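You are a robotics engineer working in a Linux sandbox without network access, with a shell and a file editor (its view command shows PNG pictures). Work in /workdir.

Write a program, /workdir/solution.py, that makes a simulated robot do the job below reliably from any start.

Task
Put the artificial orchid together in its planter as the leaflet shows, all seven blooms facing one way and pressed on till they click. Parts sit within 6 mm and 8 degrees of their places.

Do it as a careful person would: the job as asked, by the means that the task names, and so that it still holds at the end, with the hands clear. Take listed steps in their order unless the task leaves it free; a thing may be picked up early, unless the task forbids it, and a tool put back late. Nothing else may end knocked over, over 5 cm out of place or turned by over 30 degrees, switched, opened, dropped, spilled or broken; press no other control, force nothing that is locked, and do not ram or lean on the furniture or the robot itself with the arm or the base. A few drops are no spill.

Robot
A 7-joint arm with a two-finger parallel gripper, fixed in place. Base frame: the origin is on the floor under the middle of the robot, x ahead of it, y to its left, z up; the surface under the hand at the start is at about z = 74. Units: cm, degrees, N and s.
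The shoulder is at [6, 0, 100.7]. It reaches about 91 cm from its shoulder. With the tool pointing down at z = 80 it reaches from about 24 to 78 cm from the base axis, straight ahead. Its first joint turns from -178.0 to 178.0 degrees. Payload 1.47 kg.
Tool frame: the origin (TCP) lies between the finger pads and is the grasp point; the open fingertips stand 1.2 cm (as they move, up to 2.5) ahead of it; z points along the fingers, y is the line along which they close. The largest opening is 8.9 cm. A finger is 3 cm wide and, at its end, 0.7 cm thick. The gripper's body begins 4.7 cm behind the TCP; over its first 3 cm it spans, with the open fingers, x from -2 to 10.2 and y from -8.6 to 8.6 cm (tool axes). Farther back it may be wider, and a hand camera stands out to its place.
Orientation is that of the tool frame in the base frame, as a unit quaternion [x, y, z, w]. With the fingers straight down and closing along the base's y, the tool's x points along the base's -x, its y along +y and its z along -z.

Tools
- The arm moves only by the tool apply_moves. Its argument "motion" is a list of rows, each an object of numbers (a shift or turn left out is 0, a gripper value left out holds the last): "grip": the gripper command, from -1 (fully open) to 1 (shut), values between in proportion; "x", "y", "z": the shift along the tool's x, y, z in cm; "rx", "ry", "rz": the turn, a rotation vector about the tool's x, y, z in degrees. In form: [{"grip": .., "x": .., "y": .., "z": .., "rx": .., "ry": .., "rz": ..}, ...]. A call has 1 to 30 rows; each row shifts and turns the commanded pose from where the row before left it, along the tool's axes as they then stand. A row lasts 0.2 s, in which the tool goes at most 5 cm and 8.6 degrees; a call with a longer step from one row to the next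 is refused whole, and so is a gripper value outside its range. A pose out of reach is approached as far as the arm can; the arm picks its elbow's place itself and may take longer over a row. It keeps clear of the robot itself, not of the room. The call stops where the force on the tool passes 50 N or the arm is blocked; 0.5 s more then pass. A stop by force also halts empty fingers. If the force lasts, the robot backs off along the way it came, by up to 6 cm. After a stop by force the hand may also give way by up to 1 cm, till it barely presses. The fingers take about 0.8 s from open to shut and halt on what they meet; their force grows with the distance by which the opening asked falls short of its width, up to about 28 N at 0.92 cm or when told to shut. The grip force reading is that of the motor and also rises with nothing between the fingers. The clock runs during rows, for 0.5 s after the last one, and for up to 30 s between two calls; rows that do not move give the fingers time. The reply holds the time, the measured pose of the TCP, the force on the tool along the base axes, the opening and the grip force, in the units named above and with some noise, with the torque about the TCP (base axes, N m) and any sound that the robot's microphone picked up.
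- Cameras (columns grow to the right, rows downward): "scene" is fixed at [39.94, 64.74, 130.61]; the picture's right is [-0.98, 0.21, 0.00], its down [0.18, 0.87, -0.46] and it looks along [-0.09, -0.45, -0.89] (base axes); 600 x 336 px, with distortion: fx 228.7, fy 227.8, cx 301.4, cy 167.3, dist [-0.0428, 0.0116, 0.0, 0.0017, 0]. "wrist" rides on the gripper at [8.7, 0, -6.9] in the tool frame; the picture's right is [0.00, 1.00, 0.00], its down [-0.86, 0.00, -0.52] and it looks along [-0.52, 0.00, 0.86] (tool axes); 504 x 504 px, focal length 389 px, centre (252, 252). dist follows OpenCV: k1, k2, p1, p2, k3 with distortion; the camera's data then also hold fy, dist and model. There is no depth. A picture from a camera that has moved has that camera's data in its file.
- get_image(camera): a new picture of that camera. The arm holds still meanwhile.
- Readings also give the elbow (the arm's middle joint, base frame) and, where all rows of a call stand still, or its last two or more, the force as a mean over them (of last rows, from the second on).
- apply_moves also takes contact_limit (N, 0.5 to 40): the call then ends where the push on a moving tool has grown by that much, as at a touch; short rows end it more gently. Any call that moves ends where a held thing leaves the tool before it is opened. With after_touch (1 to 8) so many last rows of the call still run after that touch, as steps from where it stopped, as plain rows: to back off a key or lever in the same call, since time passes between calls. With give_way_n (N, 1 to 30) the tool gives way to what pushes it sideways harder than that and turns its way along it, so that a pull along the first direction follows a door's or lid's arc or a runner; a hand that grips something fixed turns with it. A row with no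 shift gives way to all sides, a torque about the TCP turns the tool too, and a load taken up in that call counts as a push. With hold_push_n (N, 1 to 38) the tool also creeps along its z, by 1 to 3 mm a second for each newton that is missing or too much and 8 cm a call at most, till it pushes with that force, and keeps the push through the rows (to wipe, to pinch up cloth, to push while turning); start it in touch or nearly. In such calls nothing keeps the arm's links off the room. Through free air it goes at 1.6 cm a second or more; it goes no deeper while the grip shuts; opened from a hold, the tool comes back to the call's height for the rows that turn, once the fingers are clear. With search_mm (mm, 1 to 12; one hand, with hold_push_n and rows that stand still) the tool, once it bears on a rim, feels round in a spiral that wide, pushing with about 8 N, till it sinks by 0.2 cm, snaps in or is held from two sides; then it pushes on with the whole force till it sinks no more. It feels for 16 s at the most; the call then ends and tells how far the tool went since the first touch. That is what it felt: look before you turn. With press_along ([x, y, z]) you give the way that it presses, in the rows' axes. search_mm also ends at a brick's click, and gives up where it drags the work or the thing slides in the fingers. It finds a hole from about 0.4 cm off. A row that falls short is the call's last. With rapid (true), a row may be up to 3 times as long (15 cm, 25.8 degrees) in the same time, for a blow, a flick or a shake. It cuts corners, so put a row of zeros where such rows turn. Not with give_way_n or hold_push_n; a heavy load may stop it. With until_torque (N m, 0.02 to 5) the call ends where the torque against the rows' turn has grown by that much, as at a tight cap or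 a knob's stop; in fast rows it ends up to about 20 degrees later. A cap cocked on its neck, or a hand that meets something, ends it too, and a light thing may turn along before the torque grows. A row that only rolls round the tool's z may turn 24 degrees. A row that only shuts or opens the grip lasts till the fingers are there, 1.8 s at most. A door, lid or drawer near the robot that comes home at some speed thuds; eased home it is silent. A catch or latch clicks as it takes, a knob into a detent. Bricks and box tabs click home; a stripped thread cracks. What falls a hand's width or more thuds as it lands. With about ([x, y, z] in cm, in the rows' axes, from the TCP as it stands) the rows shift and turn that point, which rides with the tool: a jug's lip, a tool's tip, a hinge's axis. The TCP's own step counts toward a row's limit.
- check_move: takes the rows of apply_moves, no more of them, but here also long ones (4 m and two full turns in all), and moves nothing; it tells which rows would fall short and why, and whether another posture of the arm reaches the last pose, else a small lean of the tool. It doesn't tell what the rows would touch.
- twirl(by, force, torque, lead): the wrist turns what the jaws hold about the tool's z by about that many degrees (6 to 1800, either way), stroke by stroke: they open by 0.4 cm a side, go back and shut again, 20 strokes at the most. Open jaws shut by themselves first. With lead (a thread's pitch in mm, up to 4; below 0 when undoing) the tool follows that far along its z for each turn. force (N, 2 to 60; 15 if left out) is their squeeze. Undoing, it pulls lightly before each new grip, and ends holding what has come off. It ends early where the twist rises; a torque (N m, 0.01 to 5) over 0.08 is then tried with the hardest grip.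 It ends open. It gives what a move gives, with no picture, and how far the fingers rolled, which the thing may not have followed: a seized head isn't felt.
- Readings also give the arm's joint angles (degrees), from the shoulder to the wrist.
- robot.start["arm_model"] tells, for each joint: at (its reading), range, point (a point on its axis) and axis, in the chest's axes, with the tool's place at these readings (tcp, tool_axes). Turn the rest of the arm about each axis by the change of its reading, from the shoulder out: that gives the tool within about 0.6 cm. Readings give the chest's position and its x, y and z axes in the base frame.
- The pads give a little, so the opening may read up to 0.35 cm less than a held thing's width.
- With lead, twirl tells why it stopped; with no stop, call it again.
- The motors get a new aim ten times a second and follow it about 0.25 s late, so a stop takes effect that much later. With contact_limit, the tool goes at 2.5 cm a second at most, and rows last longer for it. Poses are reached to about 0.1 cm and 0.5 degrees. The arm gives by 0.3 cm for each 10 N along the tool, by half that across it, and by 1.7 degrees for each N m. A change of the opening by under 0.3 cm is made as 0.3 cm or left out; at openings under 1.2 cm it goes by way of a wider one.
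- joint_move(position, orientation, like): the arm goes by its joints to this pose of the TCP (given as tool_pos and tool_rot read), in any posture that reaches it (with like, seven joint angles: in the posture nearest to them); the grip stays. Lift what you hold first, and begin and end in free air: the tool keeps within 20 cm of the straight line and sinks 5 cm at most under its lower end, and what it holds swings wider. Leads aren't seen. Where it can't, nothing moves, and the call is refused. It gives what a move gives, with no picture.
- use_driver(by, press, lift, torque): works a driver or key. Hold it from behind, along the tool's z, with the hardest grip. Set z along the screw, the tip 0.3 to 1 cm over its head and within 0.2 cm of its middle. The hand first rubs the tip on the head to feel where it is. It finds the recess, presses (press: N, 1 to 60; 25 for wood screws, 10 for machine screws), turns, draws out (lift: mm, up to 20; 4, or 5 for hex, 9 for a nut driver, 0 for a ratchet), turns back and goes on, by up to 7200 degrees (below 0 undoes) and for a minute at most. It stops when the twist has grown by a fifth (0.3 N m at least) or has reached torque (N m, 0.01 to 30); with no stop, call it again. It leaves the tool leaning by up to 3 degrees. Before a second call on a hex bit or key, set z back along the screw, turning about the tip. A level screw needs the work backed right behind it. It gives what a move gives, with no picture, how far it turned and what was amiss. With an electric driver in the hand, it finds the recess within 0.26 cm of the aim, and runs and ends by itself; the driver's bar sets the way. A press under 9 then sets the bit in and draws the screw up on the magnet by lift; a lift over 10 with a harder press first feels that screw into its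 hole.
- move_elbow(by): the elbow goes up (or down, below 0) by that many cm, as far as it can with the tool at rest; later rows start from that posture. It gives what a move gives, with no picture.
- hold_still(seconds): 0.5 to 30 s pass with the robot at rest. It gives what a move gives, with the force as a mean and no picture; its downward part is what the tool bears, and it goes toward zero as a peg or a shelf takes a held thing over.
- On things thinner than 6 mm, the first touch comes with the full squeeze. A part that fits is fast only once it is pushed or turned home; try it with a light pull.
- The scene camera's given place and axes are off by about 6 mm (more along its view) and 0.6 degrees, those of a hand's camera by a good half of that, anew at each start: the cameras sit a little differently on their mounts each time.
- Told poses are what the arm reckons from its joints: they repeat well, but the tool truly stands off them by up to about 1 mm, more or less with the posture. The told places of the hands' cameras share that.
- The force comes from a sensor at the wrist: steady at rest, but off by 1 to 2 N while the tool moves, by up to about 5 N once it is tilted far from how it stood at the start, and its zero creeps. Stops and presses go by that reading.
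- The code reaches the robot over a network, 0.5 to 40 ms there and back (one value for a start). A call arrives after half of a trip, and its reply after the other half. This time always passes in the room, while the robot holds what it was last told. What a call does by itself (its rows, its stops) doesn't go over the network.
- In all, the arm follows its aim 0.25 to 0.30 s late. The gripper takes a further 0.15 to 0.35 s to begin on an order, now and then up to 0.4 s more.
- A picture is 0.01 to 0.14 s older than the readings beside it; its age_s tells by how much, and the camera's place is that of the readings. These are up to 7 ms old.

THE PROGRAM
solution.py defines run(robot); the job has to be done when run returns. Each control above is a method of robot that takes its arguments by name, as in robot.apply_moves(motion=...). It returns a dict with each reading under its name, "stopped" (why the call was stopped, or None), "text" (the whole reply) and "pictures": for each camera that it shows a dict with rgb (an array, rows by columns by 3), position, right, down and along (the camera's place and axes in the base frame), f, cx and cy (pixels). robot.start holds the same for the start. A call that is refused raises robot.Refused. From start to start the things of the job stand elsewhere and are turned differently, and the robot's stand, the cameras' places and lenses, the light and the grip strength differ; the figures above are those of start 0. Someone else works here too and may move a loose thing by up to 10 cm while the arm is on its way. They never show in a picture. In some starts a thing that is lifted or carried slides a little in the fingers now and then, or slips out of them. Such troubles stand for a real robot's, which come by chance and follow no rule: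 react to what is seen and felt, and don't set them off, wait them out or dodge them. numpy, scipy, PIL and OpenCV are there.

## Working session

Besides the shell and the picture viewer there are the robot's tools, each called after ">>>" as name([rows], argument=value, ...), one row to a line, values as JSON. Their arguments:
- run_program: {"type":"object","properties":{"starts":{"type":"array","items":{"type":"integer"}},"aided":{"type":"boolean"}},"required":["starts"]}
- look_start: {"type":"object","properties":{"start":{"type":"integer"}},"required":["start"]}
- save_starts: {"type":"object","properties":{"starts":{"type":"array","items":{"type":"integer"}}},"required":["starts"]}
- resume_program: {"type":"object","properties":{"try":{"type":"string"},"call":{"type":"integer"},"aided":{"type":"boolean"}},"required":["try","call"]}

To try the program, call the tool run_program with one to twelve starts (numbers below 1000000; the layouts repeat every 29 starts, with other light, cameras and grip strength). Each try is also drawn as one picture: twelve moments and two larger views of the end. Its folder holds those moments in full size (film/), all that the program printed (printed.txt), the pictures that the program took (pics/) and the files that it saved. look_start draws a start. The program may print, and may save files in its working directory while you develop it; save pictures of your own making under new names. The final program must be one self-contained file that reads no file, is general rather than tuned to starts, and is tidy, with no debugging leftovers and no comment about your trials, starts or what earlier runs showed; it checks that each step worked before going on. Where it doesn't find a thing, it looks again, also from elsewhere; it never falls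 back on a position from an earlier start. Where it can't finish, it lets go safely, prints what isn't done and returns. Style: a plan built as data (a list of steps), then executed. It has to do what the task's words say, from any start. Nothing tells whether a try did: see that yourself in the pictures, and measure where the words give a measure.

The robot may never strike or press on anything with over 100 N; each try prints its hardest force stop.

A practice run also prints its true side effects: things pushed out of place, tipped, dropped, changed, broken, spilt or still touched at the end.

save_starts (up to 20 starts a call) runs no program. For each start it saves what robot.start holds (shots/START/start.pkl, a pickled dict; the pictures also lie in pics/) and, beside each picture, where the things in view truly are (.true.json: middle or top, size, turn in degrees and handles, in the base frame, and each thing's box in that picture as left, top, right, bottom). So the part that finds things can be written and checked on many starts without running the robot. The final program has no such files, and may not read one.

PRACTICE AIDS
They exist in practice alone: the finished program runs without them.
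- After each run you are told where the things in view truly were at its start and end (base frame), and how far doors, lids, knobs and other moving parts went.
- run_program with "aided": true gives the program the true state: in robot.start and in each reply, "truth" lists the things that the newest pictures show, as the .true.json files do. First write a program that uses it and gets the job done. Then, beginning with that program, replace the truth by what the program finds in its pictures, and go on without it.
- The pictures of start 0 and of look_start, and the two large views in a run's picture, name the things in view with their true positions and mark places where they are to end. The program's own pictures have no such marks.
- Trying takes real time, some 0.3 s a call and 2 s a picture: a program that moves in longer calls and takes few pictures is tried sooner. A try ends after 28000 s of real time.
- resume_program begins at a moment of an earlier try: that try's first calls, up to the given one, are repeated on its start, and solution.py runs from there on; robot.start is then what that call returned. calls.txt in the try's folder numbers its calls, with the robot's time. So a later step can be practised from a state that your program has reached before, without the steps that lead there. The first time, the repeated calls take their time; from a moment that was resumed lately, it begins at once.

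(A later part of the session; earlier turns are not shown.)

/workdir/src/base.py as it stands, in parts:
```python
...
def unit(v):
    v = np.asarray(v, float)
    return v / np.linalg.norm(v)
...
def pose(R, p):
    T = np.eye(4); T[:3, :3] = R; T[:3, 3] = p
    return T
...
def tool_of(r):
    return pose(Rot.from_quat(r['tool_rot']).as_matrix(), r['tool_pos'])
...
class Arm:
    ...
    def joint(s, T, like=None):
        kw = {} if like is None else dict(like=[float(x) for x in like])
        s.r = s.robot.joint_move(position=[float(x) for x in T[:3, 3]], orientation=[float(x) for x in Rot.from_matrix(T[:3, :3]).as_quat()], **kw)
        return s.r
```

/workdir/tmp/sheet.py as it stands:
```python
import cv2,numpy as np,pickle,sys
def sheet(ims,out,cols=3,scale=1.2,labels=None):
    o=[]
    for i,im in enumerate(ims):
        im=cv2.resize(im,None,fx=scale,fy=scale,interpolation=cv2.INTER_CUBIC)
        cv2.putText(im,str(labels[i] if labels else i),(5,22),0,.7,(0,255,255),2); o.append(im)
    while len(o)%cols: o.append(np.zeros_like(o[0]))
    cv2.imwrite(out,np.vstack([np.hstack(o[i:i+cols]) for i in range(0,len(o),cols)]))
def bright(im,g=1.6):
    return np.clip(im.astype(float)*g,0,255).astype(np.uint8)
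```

View /workdir/tmp/a.png

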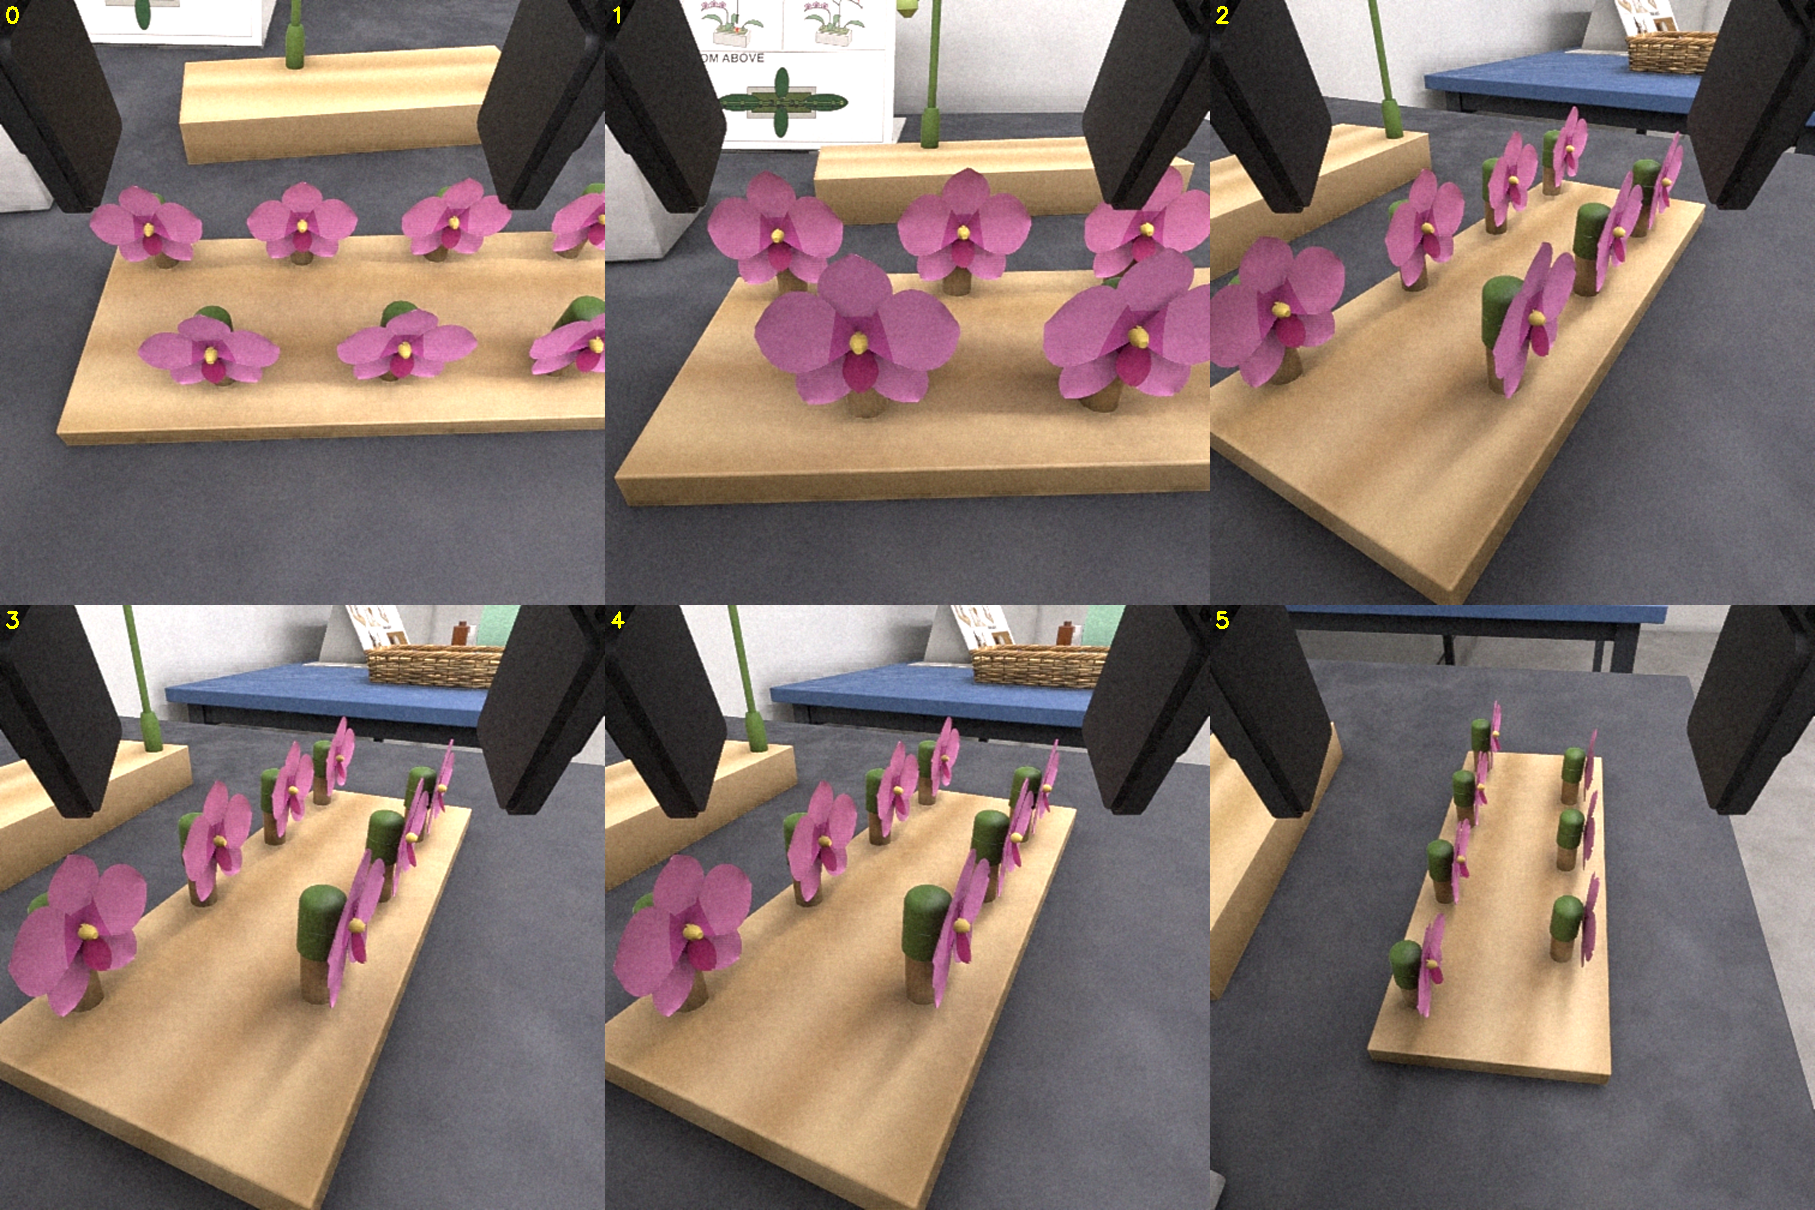

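View /workdir/tmp/b.png

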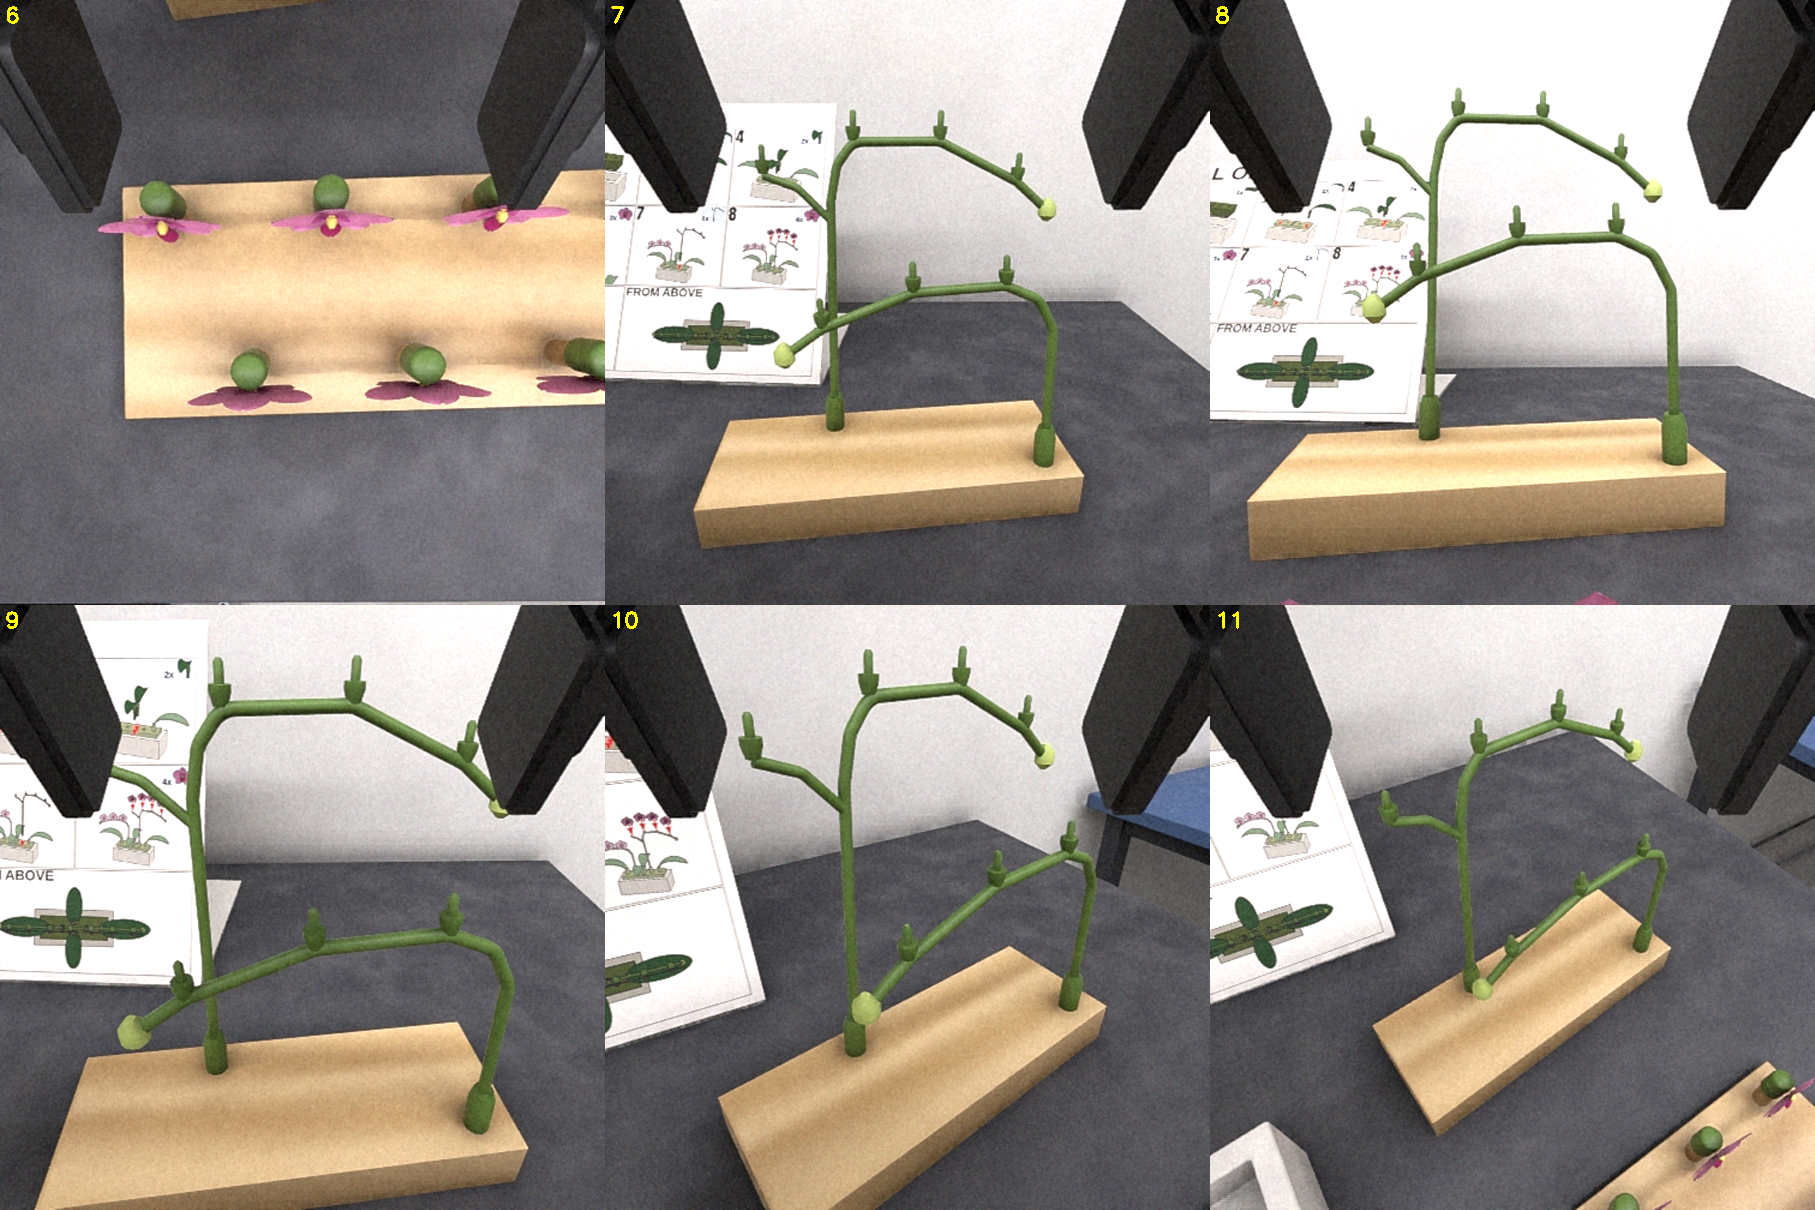

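View /workdir/tmp/c.png

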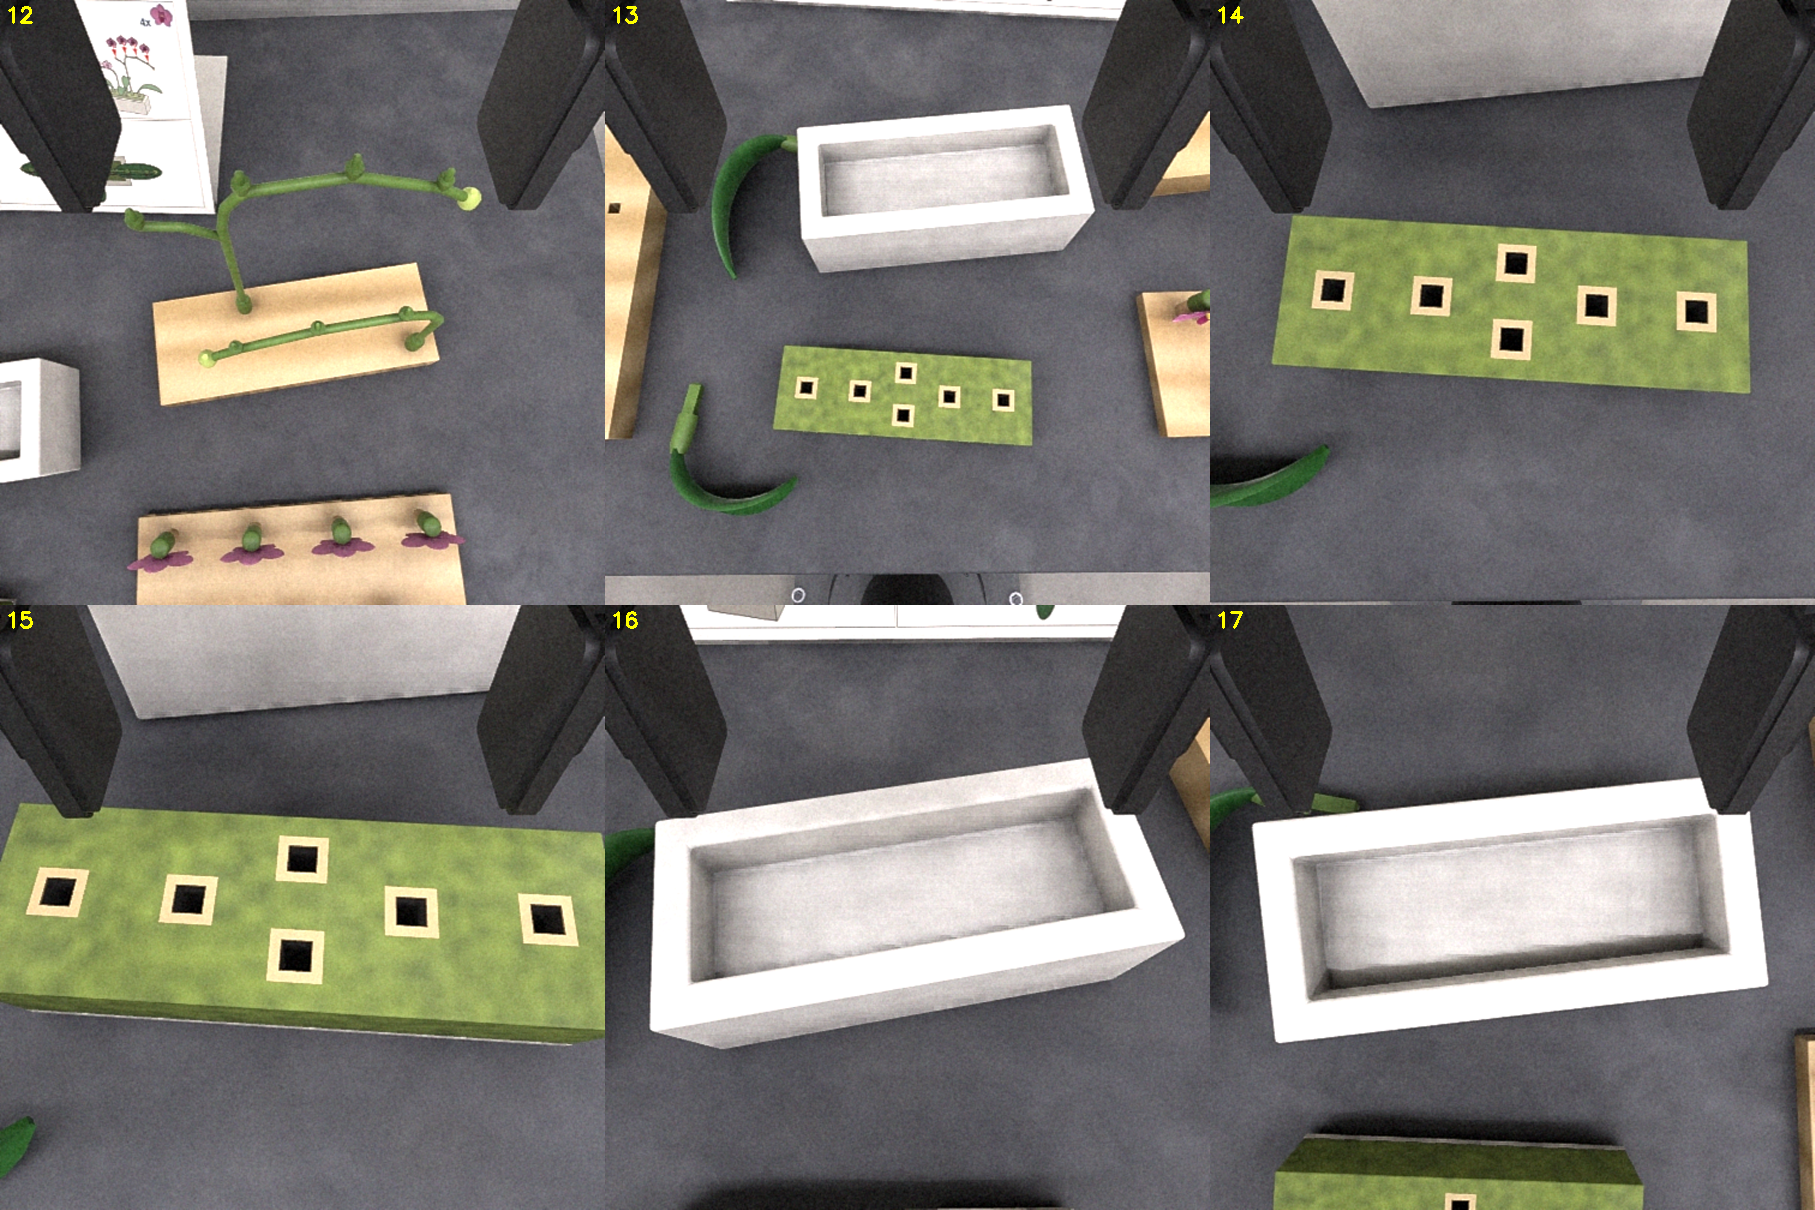

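View /workdir/tmp/d.png

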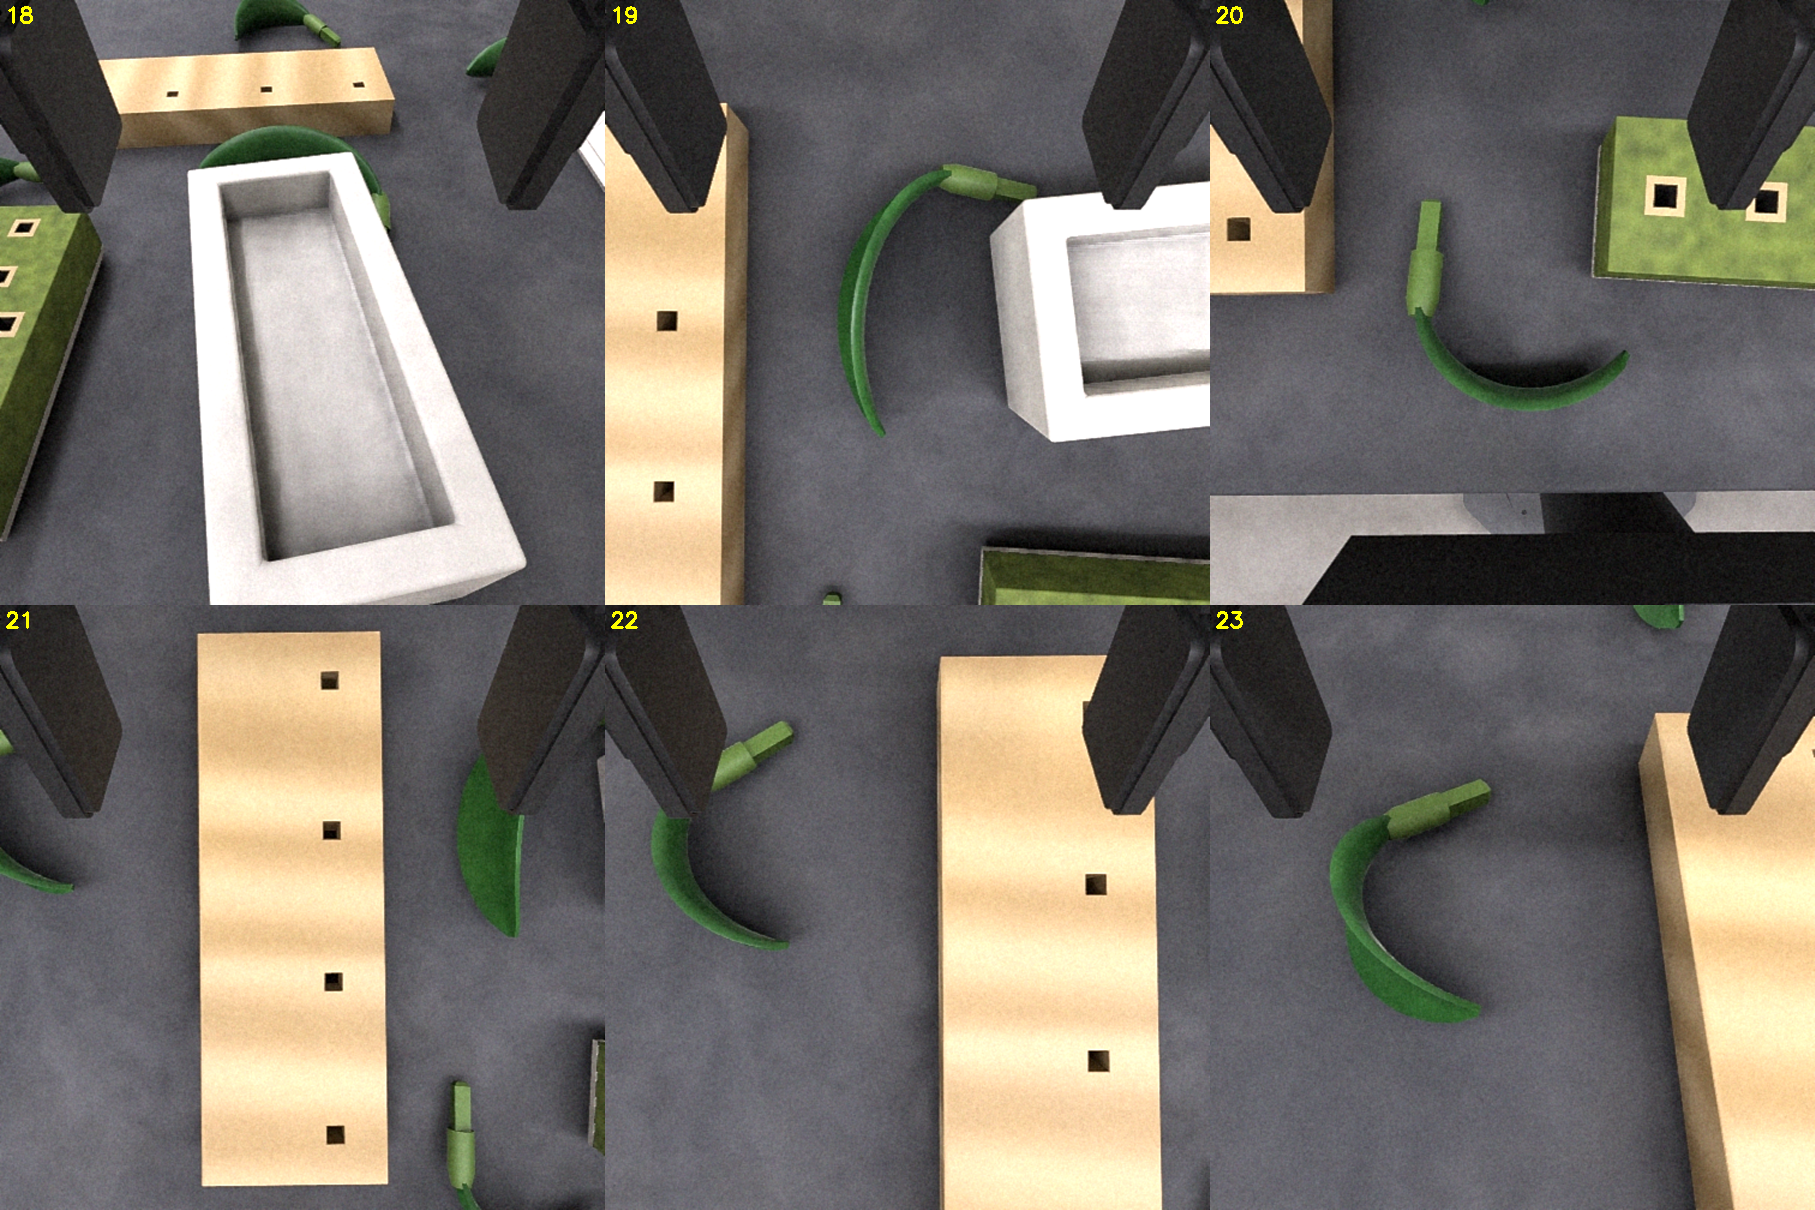

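```bash
cd /workdir && cat > src/kin.py <<'E'
# ---------------------------------------------------------------- arm kinematics
SHOULDER = np.array([6.0, 0.0, 100.7])
LINKS = [(0, 0, 0), (0, -90, 0), (0, 90, 29.3), (5.25, 90, 0), (7.75, 90, 34.25), (0, 90, 0), (7.6, -90, 24.7)]
LIMITS = np.array([[-175, 175], [-116, 118], [-175, 175], [-3, 181], [-175, 175], [-95, 178], [-175, 175.]])


def link_frames(q):
    """Frames (n, 7, 4, 4) of the seven links for joint angles (n, 7); the last is the tool's."""
    q = np.radians(np.atleast_2d(q))
    T = np.tile(pose(np.eye(3), SHOULDER), (len(q), 1, 1))
    out = []
    for i, (a, alpha, d) in enumerate(LINKS):
        ca, sa = math.cos(math.radians(alpha)), math.sin(math.radians(alpha))
        c, s = np.cos(q[:, i]), np.sin(q[:, i])
        A = np.zeros_like(T)
        A[:, 0, 0], A[:, 0, 1], A[:, 0, 3] = c, -s, a
        A[:, 1, 0], A[:, 1, 1], A[:, 1, 2], A[:, 1, 3] = s * ca, c * ca, -sa, -sa * d
        A[:, 2, 0], A[:, 2, 1], A[:, 2, 2], A[:, 2, 3] = s * sa, c * sa, ca, ca * d
        A[:, 3, 3] = 1
        T = T @ A
        out.append(T)
    return np.stack(out, 1)


def dots(a, b):
    return np.einsum('...i,...i->...', a, b)


def postures(T, step=5.0):
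    """All joint angles within the limits that put the tool at T, with the last joint on a grid."""
    q7 = np.radians(np.arange(-172.5, 173, step))
    x6 = np.outer(np.cos(q7), T[:3, 0]) - np.outer(np.sin(q7), T[:3, 1])
    y6 = np.tile(T[:3, 2], (len(q7), 1))
    z6 = np.cross(x6, y6)
    reach = T[:3, 3] - 24.7 * y6 - 7.6 * x6 - SHOULDER
    d = np.linalg.norm(reach, axis=1)
    upper, fore = math.hypot(29.3, 5.25), math.hypot(34.25, 7.75)
    cos_elbow = (upper ** 2 + fore ** 2 - d ** 2) / (2 * upper * fore)
    q4 = np.arccos(np.clip(cos_elbow, -1, 1)) + math.atan2(5.25, 29.3) + math.atan2(7.75, 34.25)
    q4 = q4 - 2 * (math.atan2(5.25, 29.3) + math.atan2(7.75, 34.25)) + (math.atan2(5.25, 29.3) + math.atan2(7.75, 34.25)) * 0
    return None
E
cat > tmp/t.py <<'E'
exec(open('src/base.py').read());exec(open('src/kin.py').read())
import pickle
for s in range(8):
    d=pickle.load(open(f'shots/{s}/start.pkl','rb'))
    F=link_frames(d['arm_model']['at'])[0]
    print(d['arm_model']['at'],np.round(F[6,:3,3]-d['tool_pos'],2),np.round(Rot.from_matrix(F[6,:3,:3]).as_quat(),3),np.round(F[3,:3,3],1),d['elbow'], np.linalg.norm(F[5,:3,3]-SHOULDER))
for q4 in (0,20,60,100,157,180):
    F=link_frames([0,0,0,q4,0,0,0])[0]; print(q4,np.round(F[5,:3,3]-SHOULDER,2),np.linalg.norm(F[5,:3,3]-SHOULDER))
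E
python3 tmp/t.py
```

```text
[38.37, 2.2, 2.76, 108.8, -0.13, 69.02, -138.86] [ 7.08  6.11 31.99] [0.    0.947 0.212 0.243] [ 10.8   4.1 129.8] [10.8, 4.1, 129.8] 59.24623189970534
[76.62, -46.54, -42.99, 118.12, -30.01, 98.3, -140.79] [  4.51 -20.93  31.96] [0.233 0.882 0.284 0.295] [  5.2 -18.9 123.6] [5.19, -18.99, 123.61] 61.192361894043096
[85.83, -38.72, -47.05, 114.58, -27.29, 93.64, -135.98] [  7.79 -15.1   31.27] [0.191 0.909 0.265 0.257] [  8.7 -15.8 125.8] [8.7, -15.8, 125.81] 60.49974882175117
[64.77, -23.75, -0.73, 125.34, -0.29, 78.41, -115.8] [-2.33 -5.45 56.33] [0.003 0.816 0.52  0.252] [  3.1  -6.4 129.6] [3.11, -6.41, 129.6] 62.42486937265708
[42.15, -9.98, -6.94, 104.48, -1.21, 85.38, -144.62] [ 3.73  2.06 22.95] [0.005 0.968 0.145 0.204] [  6.5  -0.4 130.5] [6.5, -0.4, 130.5] 58.21170526258082
[79.77, -22.15, -43.02, 109.81, -14.9, 86.83, -140.13] [ 6.45 -5.07 30.03] [0.088 0.941 0.206 0.255] [  8.2  -8.  129.3] [8.21, -8.0, 129.29] 59.47612952848657
[-47.62, -0.64, -2.05, 108.36, 0.03, 72.28, 130.27] [ 5.26 -6.21 30.95] [-0.     0.949 -0.24   0.204] [  9.2  -3.8 130.1] [9.21, -3.79, 130.11] 59.144652181128805
[43.04, 2.0, 1.58, 100.04, -0.08, 78.01, -135.37] [ 4.1   4.05 16.1 ] [0.    0.985 0.122 0.124] [ 10.5   4.4 129.8] [10.49, 4.39, 129.81] 57.06316153322168
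0 [13.   -0.   -4.95] 13.910517603597647
20 [24.25 -0.   -0.23] 24.24793505853523
60 [38.79 -0.   18.89] 43.14035028792281
100 [37.63 -0.   42.88] 57.052426624432684
157 [11.5   0.   63.86] 64.88249307600924
180 [-2.5   0.   63.55] 63.59915486859868
```

```bash
cd /workdir && cat > src/kin.py <<'E'
# ---------------------------------------------------------------- arm kinematics
SHOULDER = np.array([6.0, 0.0, 100.7])
LINKS = [(0, 0, 0), (0, -90, 0), (0, 90, 29.3), (5.25, 90, 0), (7.75, 90, 34.25), (0, 90, 0), (7.6, -90, 24.7)]
LIMITS = np.array([[-175, 175], [-116, 118], [-175, 175], [-3, 181], [-175, 175], [-95, 178], [-175, 175.]])


def link_frames(q):
    """Frames (n, 7, 4, 4) of the seven links for joint angles (n, 7); the last is the tool's."""
    q = np.radians(np.atleast_2d(q))
    q[:, 3] = np.pi - q[:, 3]
    T = np.tile(pose(np.eye(3), SHOULDER), (len(q), 1, 1))
    out = []
    for i, (a, alpha, d) in enumerate(LINKS):
        ca, sa = math.cos(math.radians(alpha)), math.sin(math.radians(alpha))
        c, s = np.cos(q[:, i]), np.sin(q[:, i])
        A = np.zeros_like(T)
        A[:, 0, 0], A[:, 0, 1], A[:, 0, 3] = c, -s, a
        A[:, 1, 0], A[:, 1, 1], A[:, 1, 2], A[:, 1, 3] = s * ca, c * ca, -sa, -sa * d
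        A[:, 2, 0], A[:, 2, 1], A[:, 2, 2], A[:, 2, 3] = s * sa, c * sa, ca, ca * d
        A[:, 3, 3] = 1
        T = T @ A
        out.append(T)
    return np.stack(out, 1)


def dots(a, b):
    return np.einsum('...i,...i->...', a, b)


def postures(T, step=5.0):
    """All joint angles within the limits that put the tool at T, with the last joint on a grid."""
    q7 = np.radians(np.arange(-172.5, 173, step))
    x6 = np.outer(np.cos(q7), T[:3, 0]) - np.outer(np.sin(q7), T[:3, 1])
    z6 = np.cross(x6, T[:3, 2])
    reach = T[:3, 3] - 24.7 * T[:3, 2] - 7.6 * x6 - SHOULDER
    d = np.linalg.norm(reach, axis=1)
    upper, fore = math.hypot(29.3, 5.25), math.hypot(34.25, 7.75)
    cos_elbow = (upper ** 2 + fore ** 2 - d ** 2) / (2 * upper * fore)
    q4 = np.arccos(np.clip(cos_elbow, -1, 1)) - math.atan2(5.25, 29.3) - math.atan2(7.75, 34.25)
    # In the arm's plane (out, up) the wrist lies at w, and the forearm's axis points along f.
    f = np.stack([np.sin(q4), -np.cos(q4)], 1)
    w = np.array([5.25, 29.3]) + 34.25 * f + 7.75 * np.stack([np.cos(q4), np.sin(q4)], 1)
    w /= np.linalg.norm(w, axis=1, keepdims=True)
    f_along, f_across = dots(f, w), f[:, 0] * w[:, 1] - f[:, 1] * w[:, 0]
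    u = reach / d[:, None]
    e1 = z6 - dots(z6, u)[:, None] * u
    size = np.linalg.norm(e1, axis=1) + 1e-9
    e1 /= size[:, None]
    # The plane swivels about u till the forearm's axis is square to the sixth joint's.
    cos_swivel = -f_along * dots(z6, u) / (f_across * size + 1e-12)
    ok = (np.abs(cos_elbow) < 1) & (np.abs(cos_swivel) <= 1)
    q7, x6, z6, q4, w, u, e1, cos_swivel, f_along, f_across = (
        a[ok] for a in (q7, x6, z6, q4, w, u, e1, cos_swivel, f_along, f_across))
    found = []
    for side in (1, -1):
        v = cos_swivel[:, None] * e1 + side * np.sqrt(1 - cos_swivel ** 2)[:, None] * np.cross(u, e1)
        x3, z3 = w[:, :1] * u + w[:, 1:] * v, w[:, 1:] * u - w[:, :1] * v
        z5 = f_along[:, None] * u + f_across[:, None] * v
        x4 = np.cos(q4)[:, None] * x3 + np.sin(q4)[:, None] * z3
        x5 = np.cross(z5, z6)
        q5 = np.arctan2(dots(np.cross(x4, x5), z5), dots(x4, x5))
        q6 = np.arctan2(dots(np.cross(x5, x6), z6), dots(x5, x6))
        for flip in (1, -1):
            q1 = np.arctan2(flip * z3[:, 1], flip * z3[:, 0])
            q2 = flip * np.arccos(np.clip(z3[:, 2], -1, 1))
            x2 = np.stack([np.cos(q1) * np.cos(q2), np.sin(q1) * np.cos(q2), -np.sin(q2)], 1)
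            q3 = np.arctan2(dots(np.cross(x2, x3), z3), dots(x2, x3))
            found.append(np.degrees(np.stack([q1, q2, q3, np.pi - q4, q5, q6, q7], 1)))
    q = np.concatenate(found)
    return q[np.all((q > LIMITS[:, 0]) & (q < LIMITS[:, 1]), axis=1)]
E
cat > tmp/t.py <<'E'
exec(open('src/base.py').read());exec(open('src/kin.py').read())
import pickle,time
for s in range(8):
    d=pickle.load(open(f'shots/{s}/start.pkl','rb'))
    F=link_frames(d['arm_model']['at'])[0]
    print(d['arm_model']['at'],np.round(F[6,:3,3]-d['tool_pos'],2),np.round(Rot.from_matrix(F[6,:3,:3]).as_quat(),3))
    t=time.time();q=postures(F[6]);t=time.time()-t
    G=link_frames(q)[:,6]
    print(len(q),np.abs(G-F[6]).max(),t,np.round(q[np.argmin(np.abs(q-d['arm_model']['at']).max(1))],1))
E
python3 tmp/t.py
```

```text
[38.37, 2.2, 2.76, 108.8, -0.13, 69.02, -138.86] [-0.01  0.01 -0.02] [-0.  1. -0. -0.]
76 5.804607212667179e-07 0.0012323856353759766 [   2.9    2.8   39.   108.8   -1.9   69.  -137.5]
[76.62, -46.54, -42.99, 118.12, -30.01, 98.3, -140.79] [ 0.    0.01 -0.01] [ 0.  1. -0. -0.]
108 7.796057843734161e-08 0.000989675521850586 [  74.   -44.9  -42.1  118.3  -28.5   97.2 -142.5]
[85.83, -38.72, -47.05, 114.58, -27.29, 93.64, -135.98] [-0.02  0.01 -0.03] [ 0.  1. -0. -0.]
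86 1.0189157251261349e-07 0.0010263919830322266 [  83.4  -37.2  -46.   114.8  -25.8   92.7 -137.5]
[64.77, -23.75, -0.73, 125.34, -0.29, 78.41, -115.8] [ 0.    0.02 -0.03] [ 0.  1.  0. -0.]
93 1.2308281327477744e-07 0.0010008811950683594 [  59.5  -23.8    3.5  125.3    1.5   78.4 -117.5]
[42.15, -9.98, -6.94, 104.48, -1.21, 85.38, -144.62] [-0.01  0.01 -0.03] [-0.  1.  0.  0.]
56 1.3192726555644185e-07 0.0009126663208007812 [  56.9  -10.6  -19.9  104.5   -3.6   85.5 -142.5]
[79.77, -22.15, -43.02, 109.81, -14.9, 86.83, -140.13] [ 0.    0.01 -0.02] [0.001 1.    0.    0.   ]
68 8.534661333214899e-08 0.0009019374847412109 [  86.1  -24.6  -47.1  109.6  -17.7   87.8 -137.5]
[-47.62, -0.64, -2.05, 108.36, 0.03, 72.28, 130.27] [ 0.    0.   -0.02] [-0.  1.  0.  0.]
84 1.2178435326859471e-07 0.0009925365447998047 [ 27.9  -2.8 -76.3 108.3  -2.8  72.3 132.5]
[43.04, 2.0, 1.58, 100.04, -0.08, 78.01, -135.37] [ 0.01  0.03 -0.03] [-0.  1. -0. -0.]
60 3.554820011686388e-07 0.000997304916381836 [  96.6    3.3  -53.6  100.     2.7   78.1 -137.5]
```

```bash
cd /workdir && cat > src/ex3.py <<'E'
import pickle, time
def best_q(T, near):
    q = postures(T, 2.0)
    if not len(q): return None
    F = link_frames(q)
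    margin = np.minimum(q - LIMITS[:, 0], LIMITS[:, 1] - q).min(1)
    cost = -F[:, 3, 2, 3] + 0.05 * np.abs(q - near).sum(1) + np.maximum(0, 20 - margin)
    return q[np.argmin(cost)]
def run(robot):
    a = Arm(robot)
    log=[]
    cam = robot.start['pictures']['scene']
    def at(T, grips=(-1,)):
        q = best_q(T, np.array(a.r['joint angles']))
        r = a.joint(T, q)
        print(np.round(q,1), r['joint angles'], np.round(T[:3,3],2), r['tool_pos'], r['time_s'], r['stopped'])
        for g in grips:
            a.r = r = robot.apply_moves(motion=[dict(grip=g)])
            print(g, r['gripper_width'], r['grasp_force'], r['time_s'], r['tool_pos'])
            p = robot.get_image(camera='scene')['pictures']['scene']
            w = robot.get_image(camera='wrist')['pictures']['wrist']
            log.append((p,w,tool_of(r),r['gripper_width'],r['joint angles']))
    z = unit(np.cross(cam['along'],[0,0,1])); z = unit([0.75,0.66,0]); 
    n = -cam['along']; z = unit(z - n*(z@n))
    c = cam['position'] + 25*cam['along'] + 6*z
    at(pose(np.array([-n, np.cross(z,-n), z]).T, c), (-1,0,0.7))
    at(pose(np.array([np.cross(n,z), n, z]).T, c), (0.7,-1))
    at(pose(np.array([n, np.cross(z,n), z]).T, c), (-1,0.7))
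    c = cam['position'] + 30*cam['along'] + 15*z
    at(pose(np.array([np.cross(-n,z), -n, z]).T, c), (0.7,))
    pickle.dump(log,open('ex3.pkl','wb'))
E
cat src/base.py src/kin.py src/ex3.py > solution.py
```

```text
(no output)
```

>>> run_program(starts=[0])

```text
start 0: the program ran to its end; ended at 23 s after 28 calls; force stops 0; side effects: none; picture: runs/006_start0/film.png
truly, at the start (base frame, cm): stone planter middle [36.8, 47.9, 77.5], turned -55.0 degrees; moss block middle [27.6, 41.7, 76.0], turned -45.0 degrees; long leaf middle [19.9, 76.7, 75.3], turned -176.0 degrees; long leaf middle [37.0, 71.6, 75.3], turned -9.0 degrees; short leaf middle [16.7, 42.8, 75.2], turned -24.0 degrees; short leaf middle [1.7, 69.0, 75.2], turned -111.0 degrees; short flower spike middle [61.4, 37.7, 82.7], turned -45.0 degrees; tall flower spike middle [65.2, 41.9, 86.7], turned -45.0 degrees; orchid bloom middle [51.9, 37.8, 78.5], turned -47.0 degrees; orchid bloom middle [56.5, 32.8, 78.5], turned -47.0 degrees; orchid bloom middle [61.1, 27.8, 78.5], turned -47.0 degrees; orchid bloom middle [65.8, 22.8, 78.5], turned -47.0 degrees; orchid bloom middle [49.2, 30.7, 78.5], turned -47.0 degrees; orchid bloom middle [53.8, 25.7, 78.5], turned -47.0 degrees; orchid bloom middle [58.5, 20.7, 78.5], turned -47.0 degrees; bloom peg block middle [56.3, 27.9, 75.9], turned -47.0 degrees
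truly, at the end (base frame, cm): stone planter middle [36.8, 47.9, 77.5], turned -55.0 degrees; moss block middle [27.6, 41.7, 76.0], turned -45.0 degrees; long leaf middle [19.9, 76.7, 75.3], turned -176.0 degrees; long leaf middle [37.0, 71.6, 75.3], turned -9.0 degrees; short leaf middle [16.7, 42.8, 75.2], turned -24.0 degrees; short leaf middle [1.7, 69.0, 75.2], turned -111.0 degrees; short flower spike middle [61.4, 37.7, 82.7], turned -45.0 degrees; tall flower spike middle [65.2, 41.9, 86.7], turned -45.0 degrees; orchid bloom middle [51.9, 37.8, 78.5], turned -47.0 degrees; orchid bloom middle [61.1, 27.8, 78.5], turned -47.0 degrees; orchid bloom middle [65.8, 22.8, 78.5], turned -47.0 degrees; orchid bloom middle [49.2, 30.7, 78.5], turned -47.0 degrees; orchid bloom middle [53.8, 25.7, 78.5], turned -47.0 degrees; orchid bloom middle [58.5, 20.7, 78.5], turned -47.0 degrees; leaflet middle [56.0, 76.2, 87.3], turned -40.0 degrees; spike block middle [62.1, 41.0, 75.5], turned -45.0 degrees
[  46.3   11.7   15.5  108.6 -107.    27.4  -82.5] [46.4, 11.8, 15.3, 108.6, -107.7, 27.2, -81.9] [ 42.2   56.77 106.27] [42.2, 56.77, 106.24] 2.9 None
-1 8.88 0.1 3.6 [42.24, 56.75, 106.27]
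0 4.4 0.1 5.3 [42.24, 56.75, 106.27]
0.7 1.32 0.0 6.7 [42.24, 56.75, 106.27]
[  46.3   11.7   15.5  108.6 -107.    27.4    7.5] [42.6, 12.1, 19.6, 108.6, -107.3, 28.1, 7.2] [ 42.2   56.77 106.27] [42.25, 56.77, 106.26] 9.3 None
0.7 1.32 0.0 10.0 [42.24, 56.77, 106.26]
-1 8.88 0.0 11.9 [42.24, 56.77, 106.27]
[  46.3   11.7   15.5  108.6 -107.    27.4   97.5] [42.3, 11.9, 19.7, 108.7, -107.6, 27.8, 97.4] [ 42.2   56.77 106.27] [42.2, 56.73, 106.26] 14.4 None
-1 8.88 0.1 15.2 [42.22, 56.73, 106.28]
0.7 1.36 0.0 16.8 [42.22, 56.73, 106.28]
[  68.4   28.3  -15.3   95.2 -118.3   18.2 -154.5] [68.5, 28.3, -15.3, 95.3, -117.6, 18.5, -155.2] [48.65 59.34 98.67] [48.62, 59.35, 98.68] 22.5 None
0.7 1.36 0.1 23.3 [48.62, 59.34, 98.7]
```

```bash
cd /workdir && cat > tmp/t.py <<'E'
exec(open('src/base.py').read())
import pickle,sys
sys.path.insert(0,'tmp')
from sheet import *
L=pickle.load(open('runs/006_start0/ex3.pkl','rb'))
def proj(p,X):
    R=np.array([p['right'],p['down'],p['along']]);Y=(X-p['position'])@R.T
    x,y=Y[...,0]/Y[...,2],Y[...,1]/Y[...,2]
    k1,k2,p1,p2,k3=p.get('dist',[0]*5);r2=x*x+y*y;g=1+k1*r2+k2*r2*r2
    return p['f']*(x*g+2*p1*x*y+p2*(r2+2*x*x))+p['cx'],p.get('fy',p['f'])*(y*g+p1*(r2+2*y*y)+2*p2*x*y)+p['cy']
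out=[]
S=20
for i,ax in [(0,1),(2,1),(3,0),(4,0),(5,1),(7,0)]:
    p,w,T,wd,q=L[i]
    zz,aa=np.meshgrid(np.arange(-24*S,5*S)/S,np.arange(-13*S,13*S)/S)
    X=np.zeros(zz.shape+(3,));X[...,2]=zz;X[...,ax]=aa
    u,v=proj(p,X@T[:3,:3].T+T[:3,3])
    im=cv2.remap(bright(p['rgb'][:,:,::-1],1.0),u.astype('f4'),v.astype('f4'),cv2.INTER_CUBIC)
    im=((im/255.)**.6*255).astype('u1')
    for k in range(-24,5,2):
        cv2.line(im,((k+24)*S,0),((k+24)*S,8),(0,0,255));cv2.putText(im,str(k),((k+24)*S-8,20),0,.35,(0,0,255))
        for j in range(-12,13,2): cv2.circle(im,((k+24)*S,(j+13)*S),1,(0,255,255),-1)
    for j in range(-12,13,2): cv2.putText(im,str(j),(0,(j+13)*S+4),0,.35,(0,0,255))
    out.append(im)
sheet(out,'tmp/a.png',3,1.0)
E
python3 tmp/t.py
```

```text
(no output)
```

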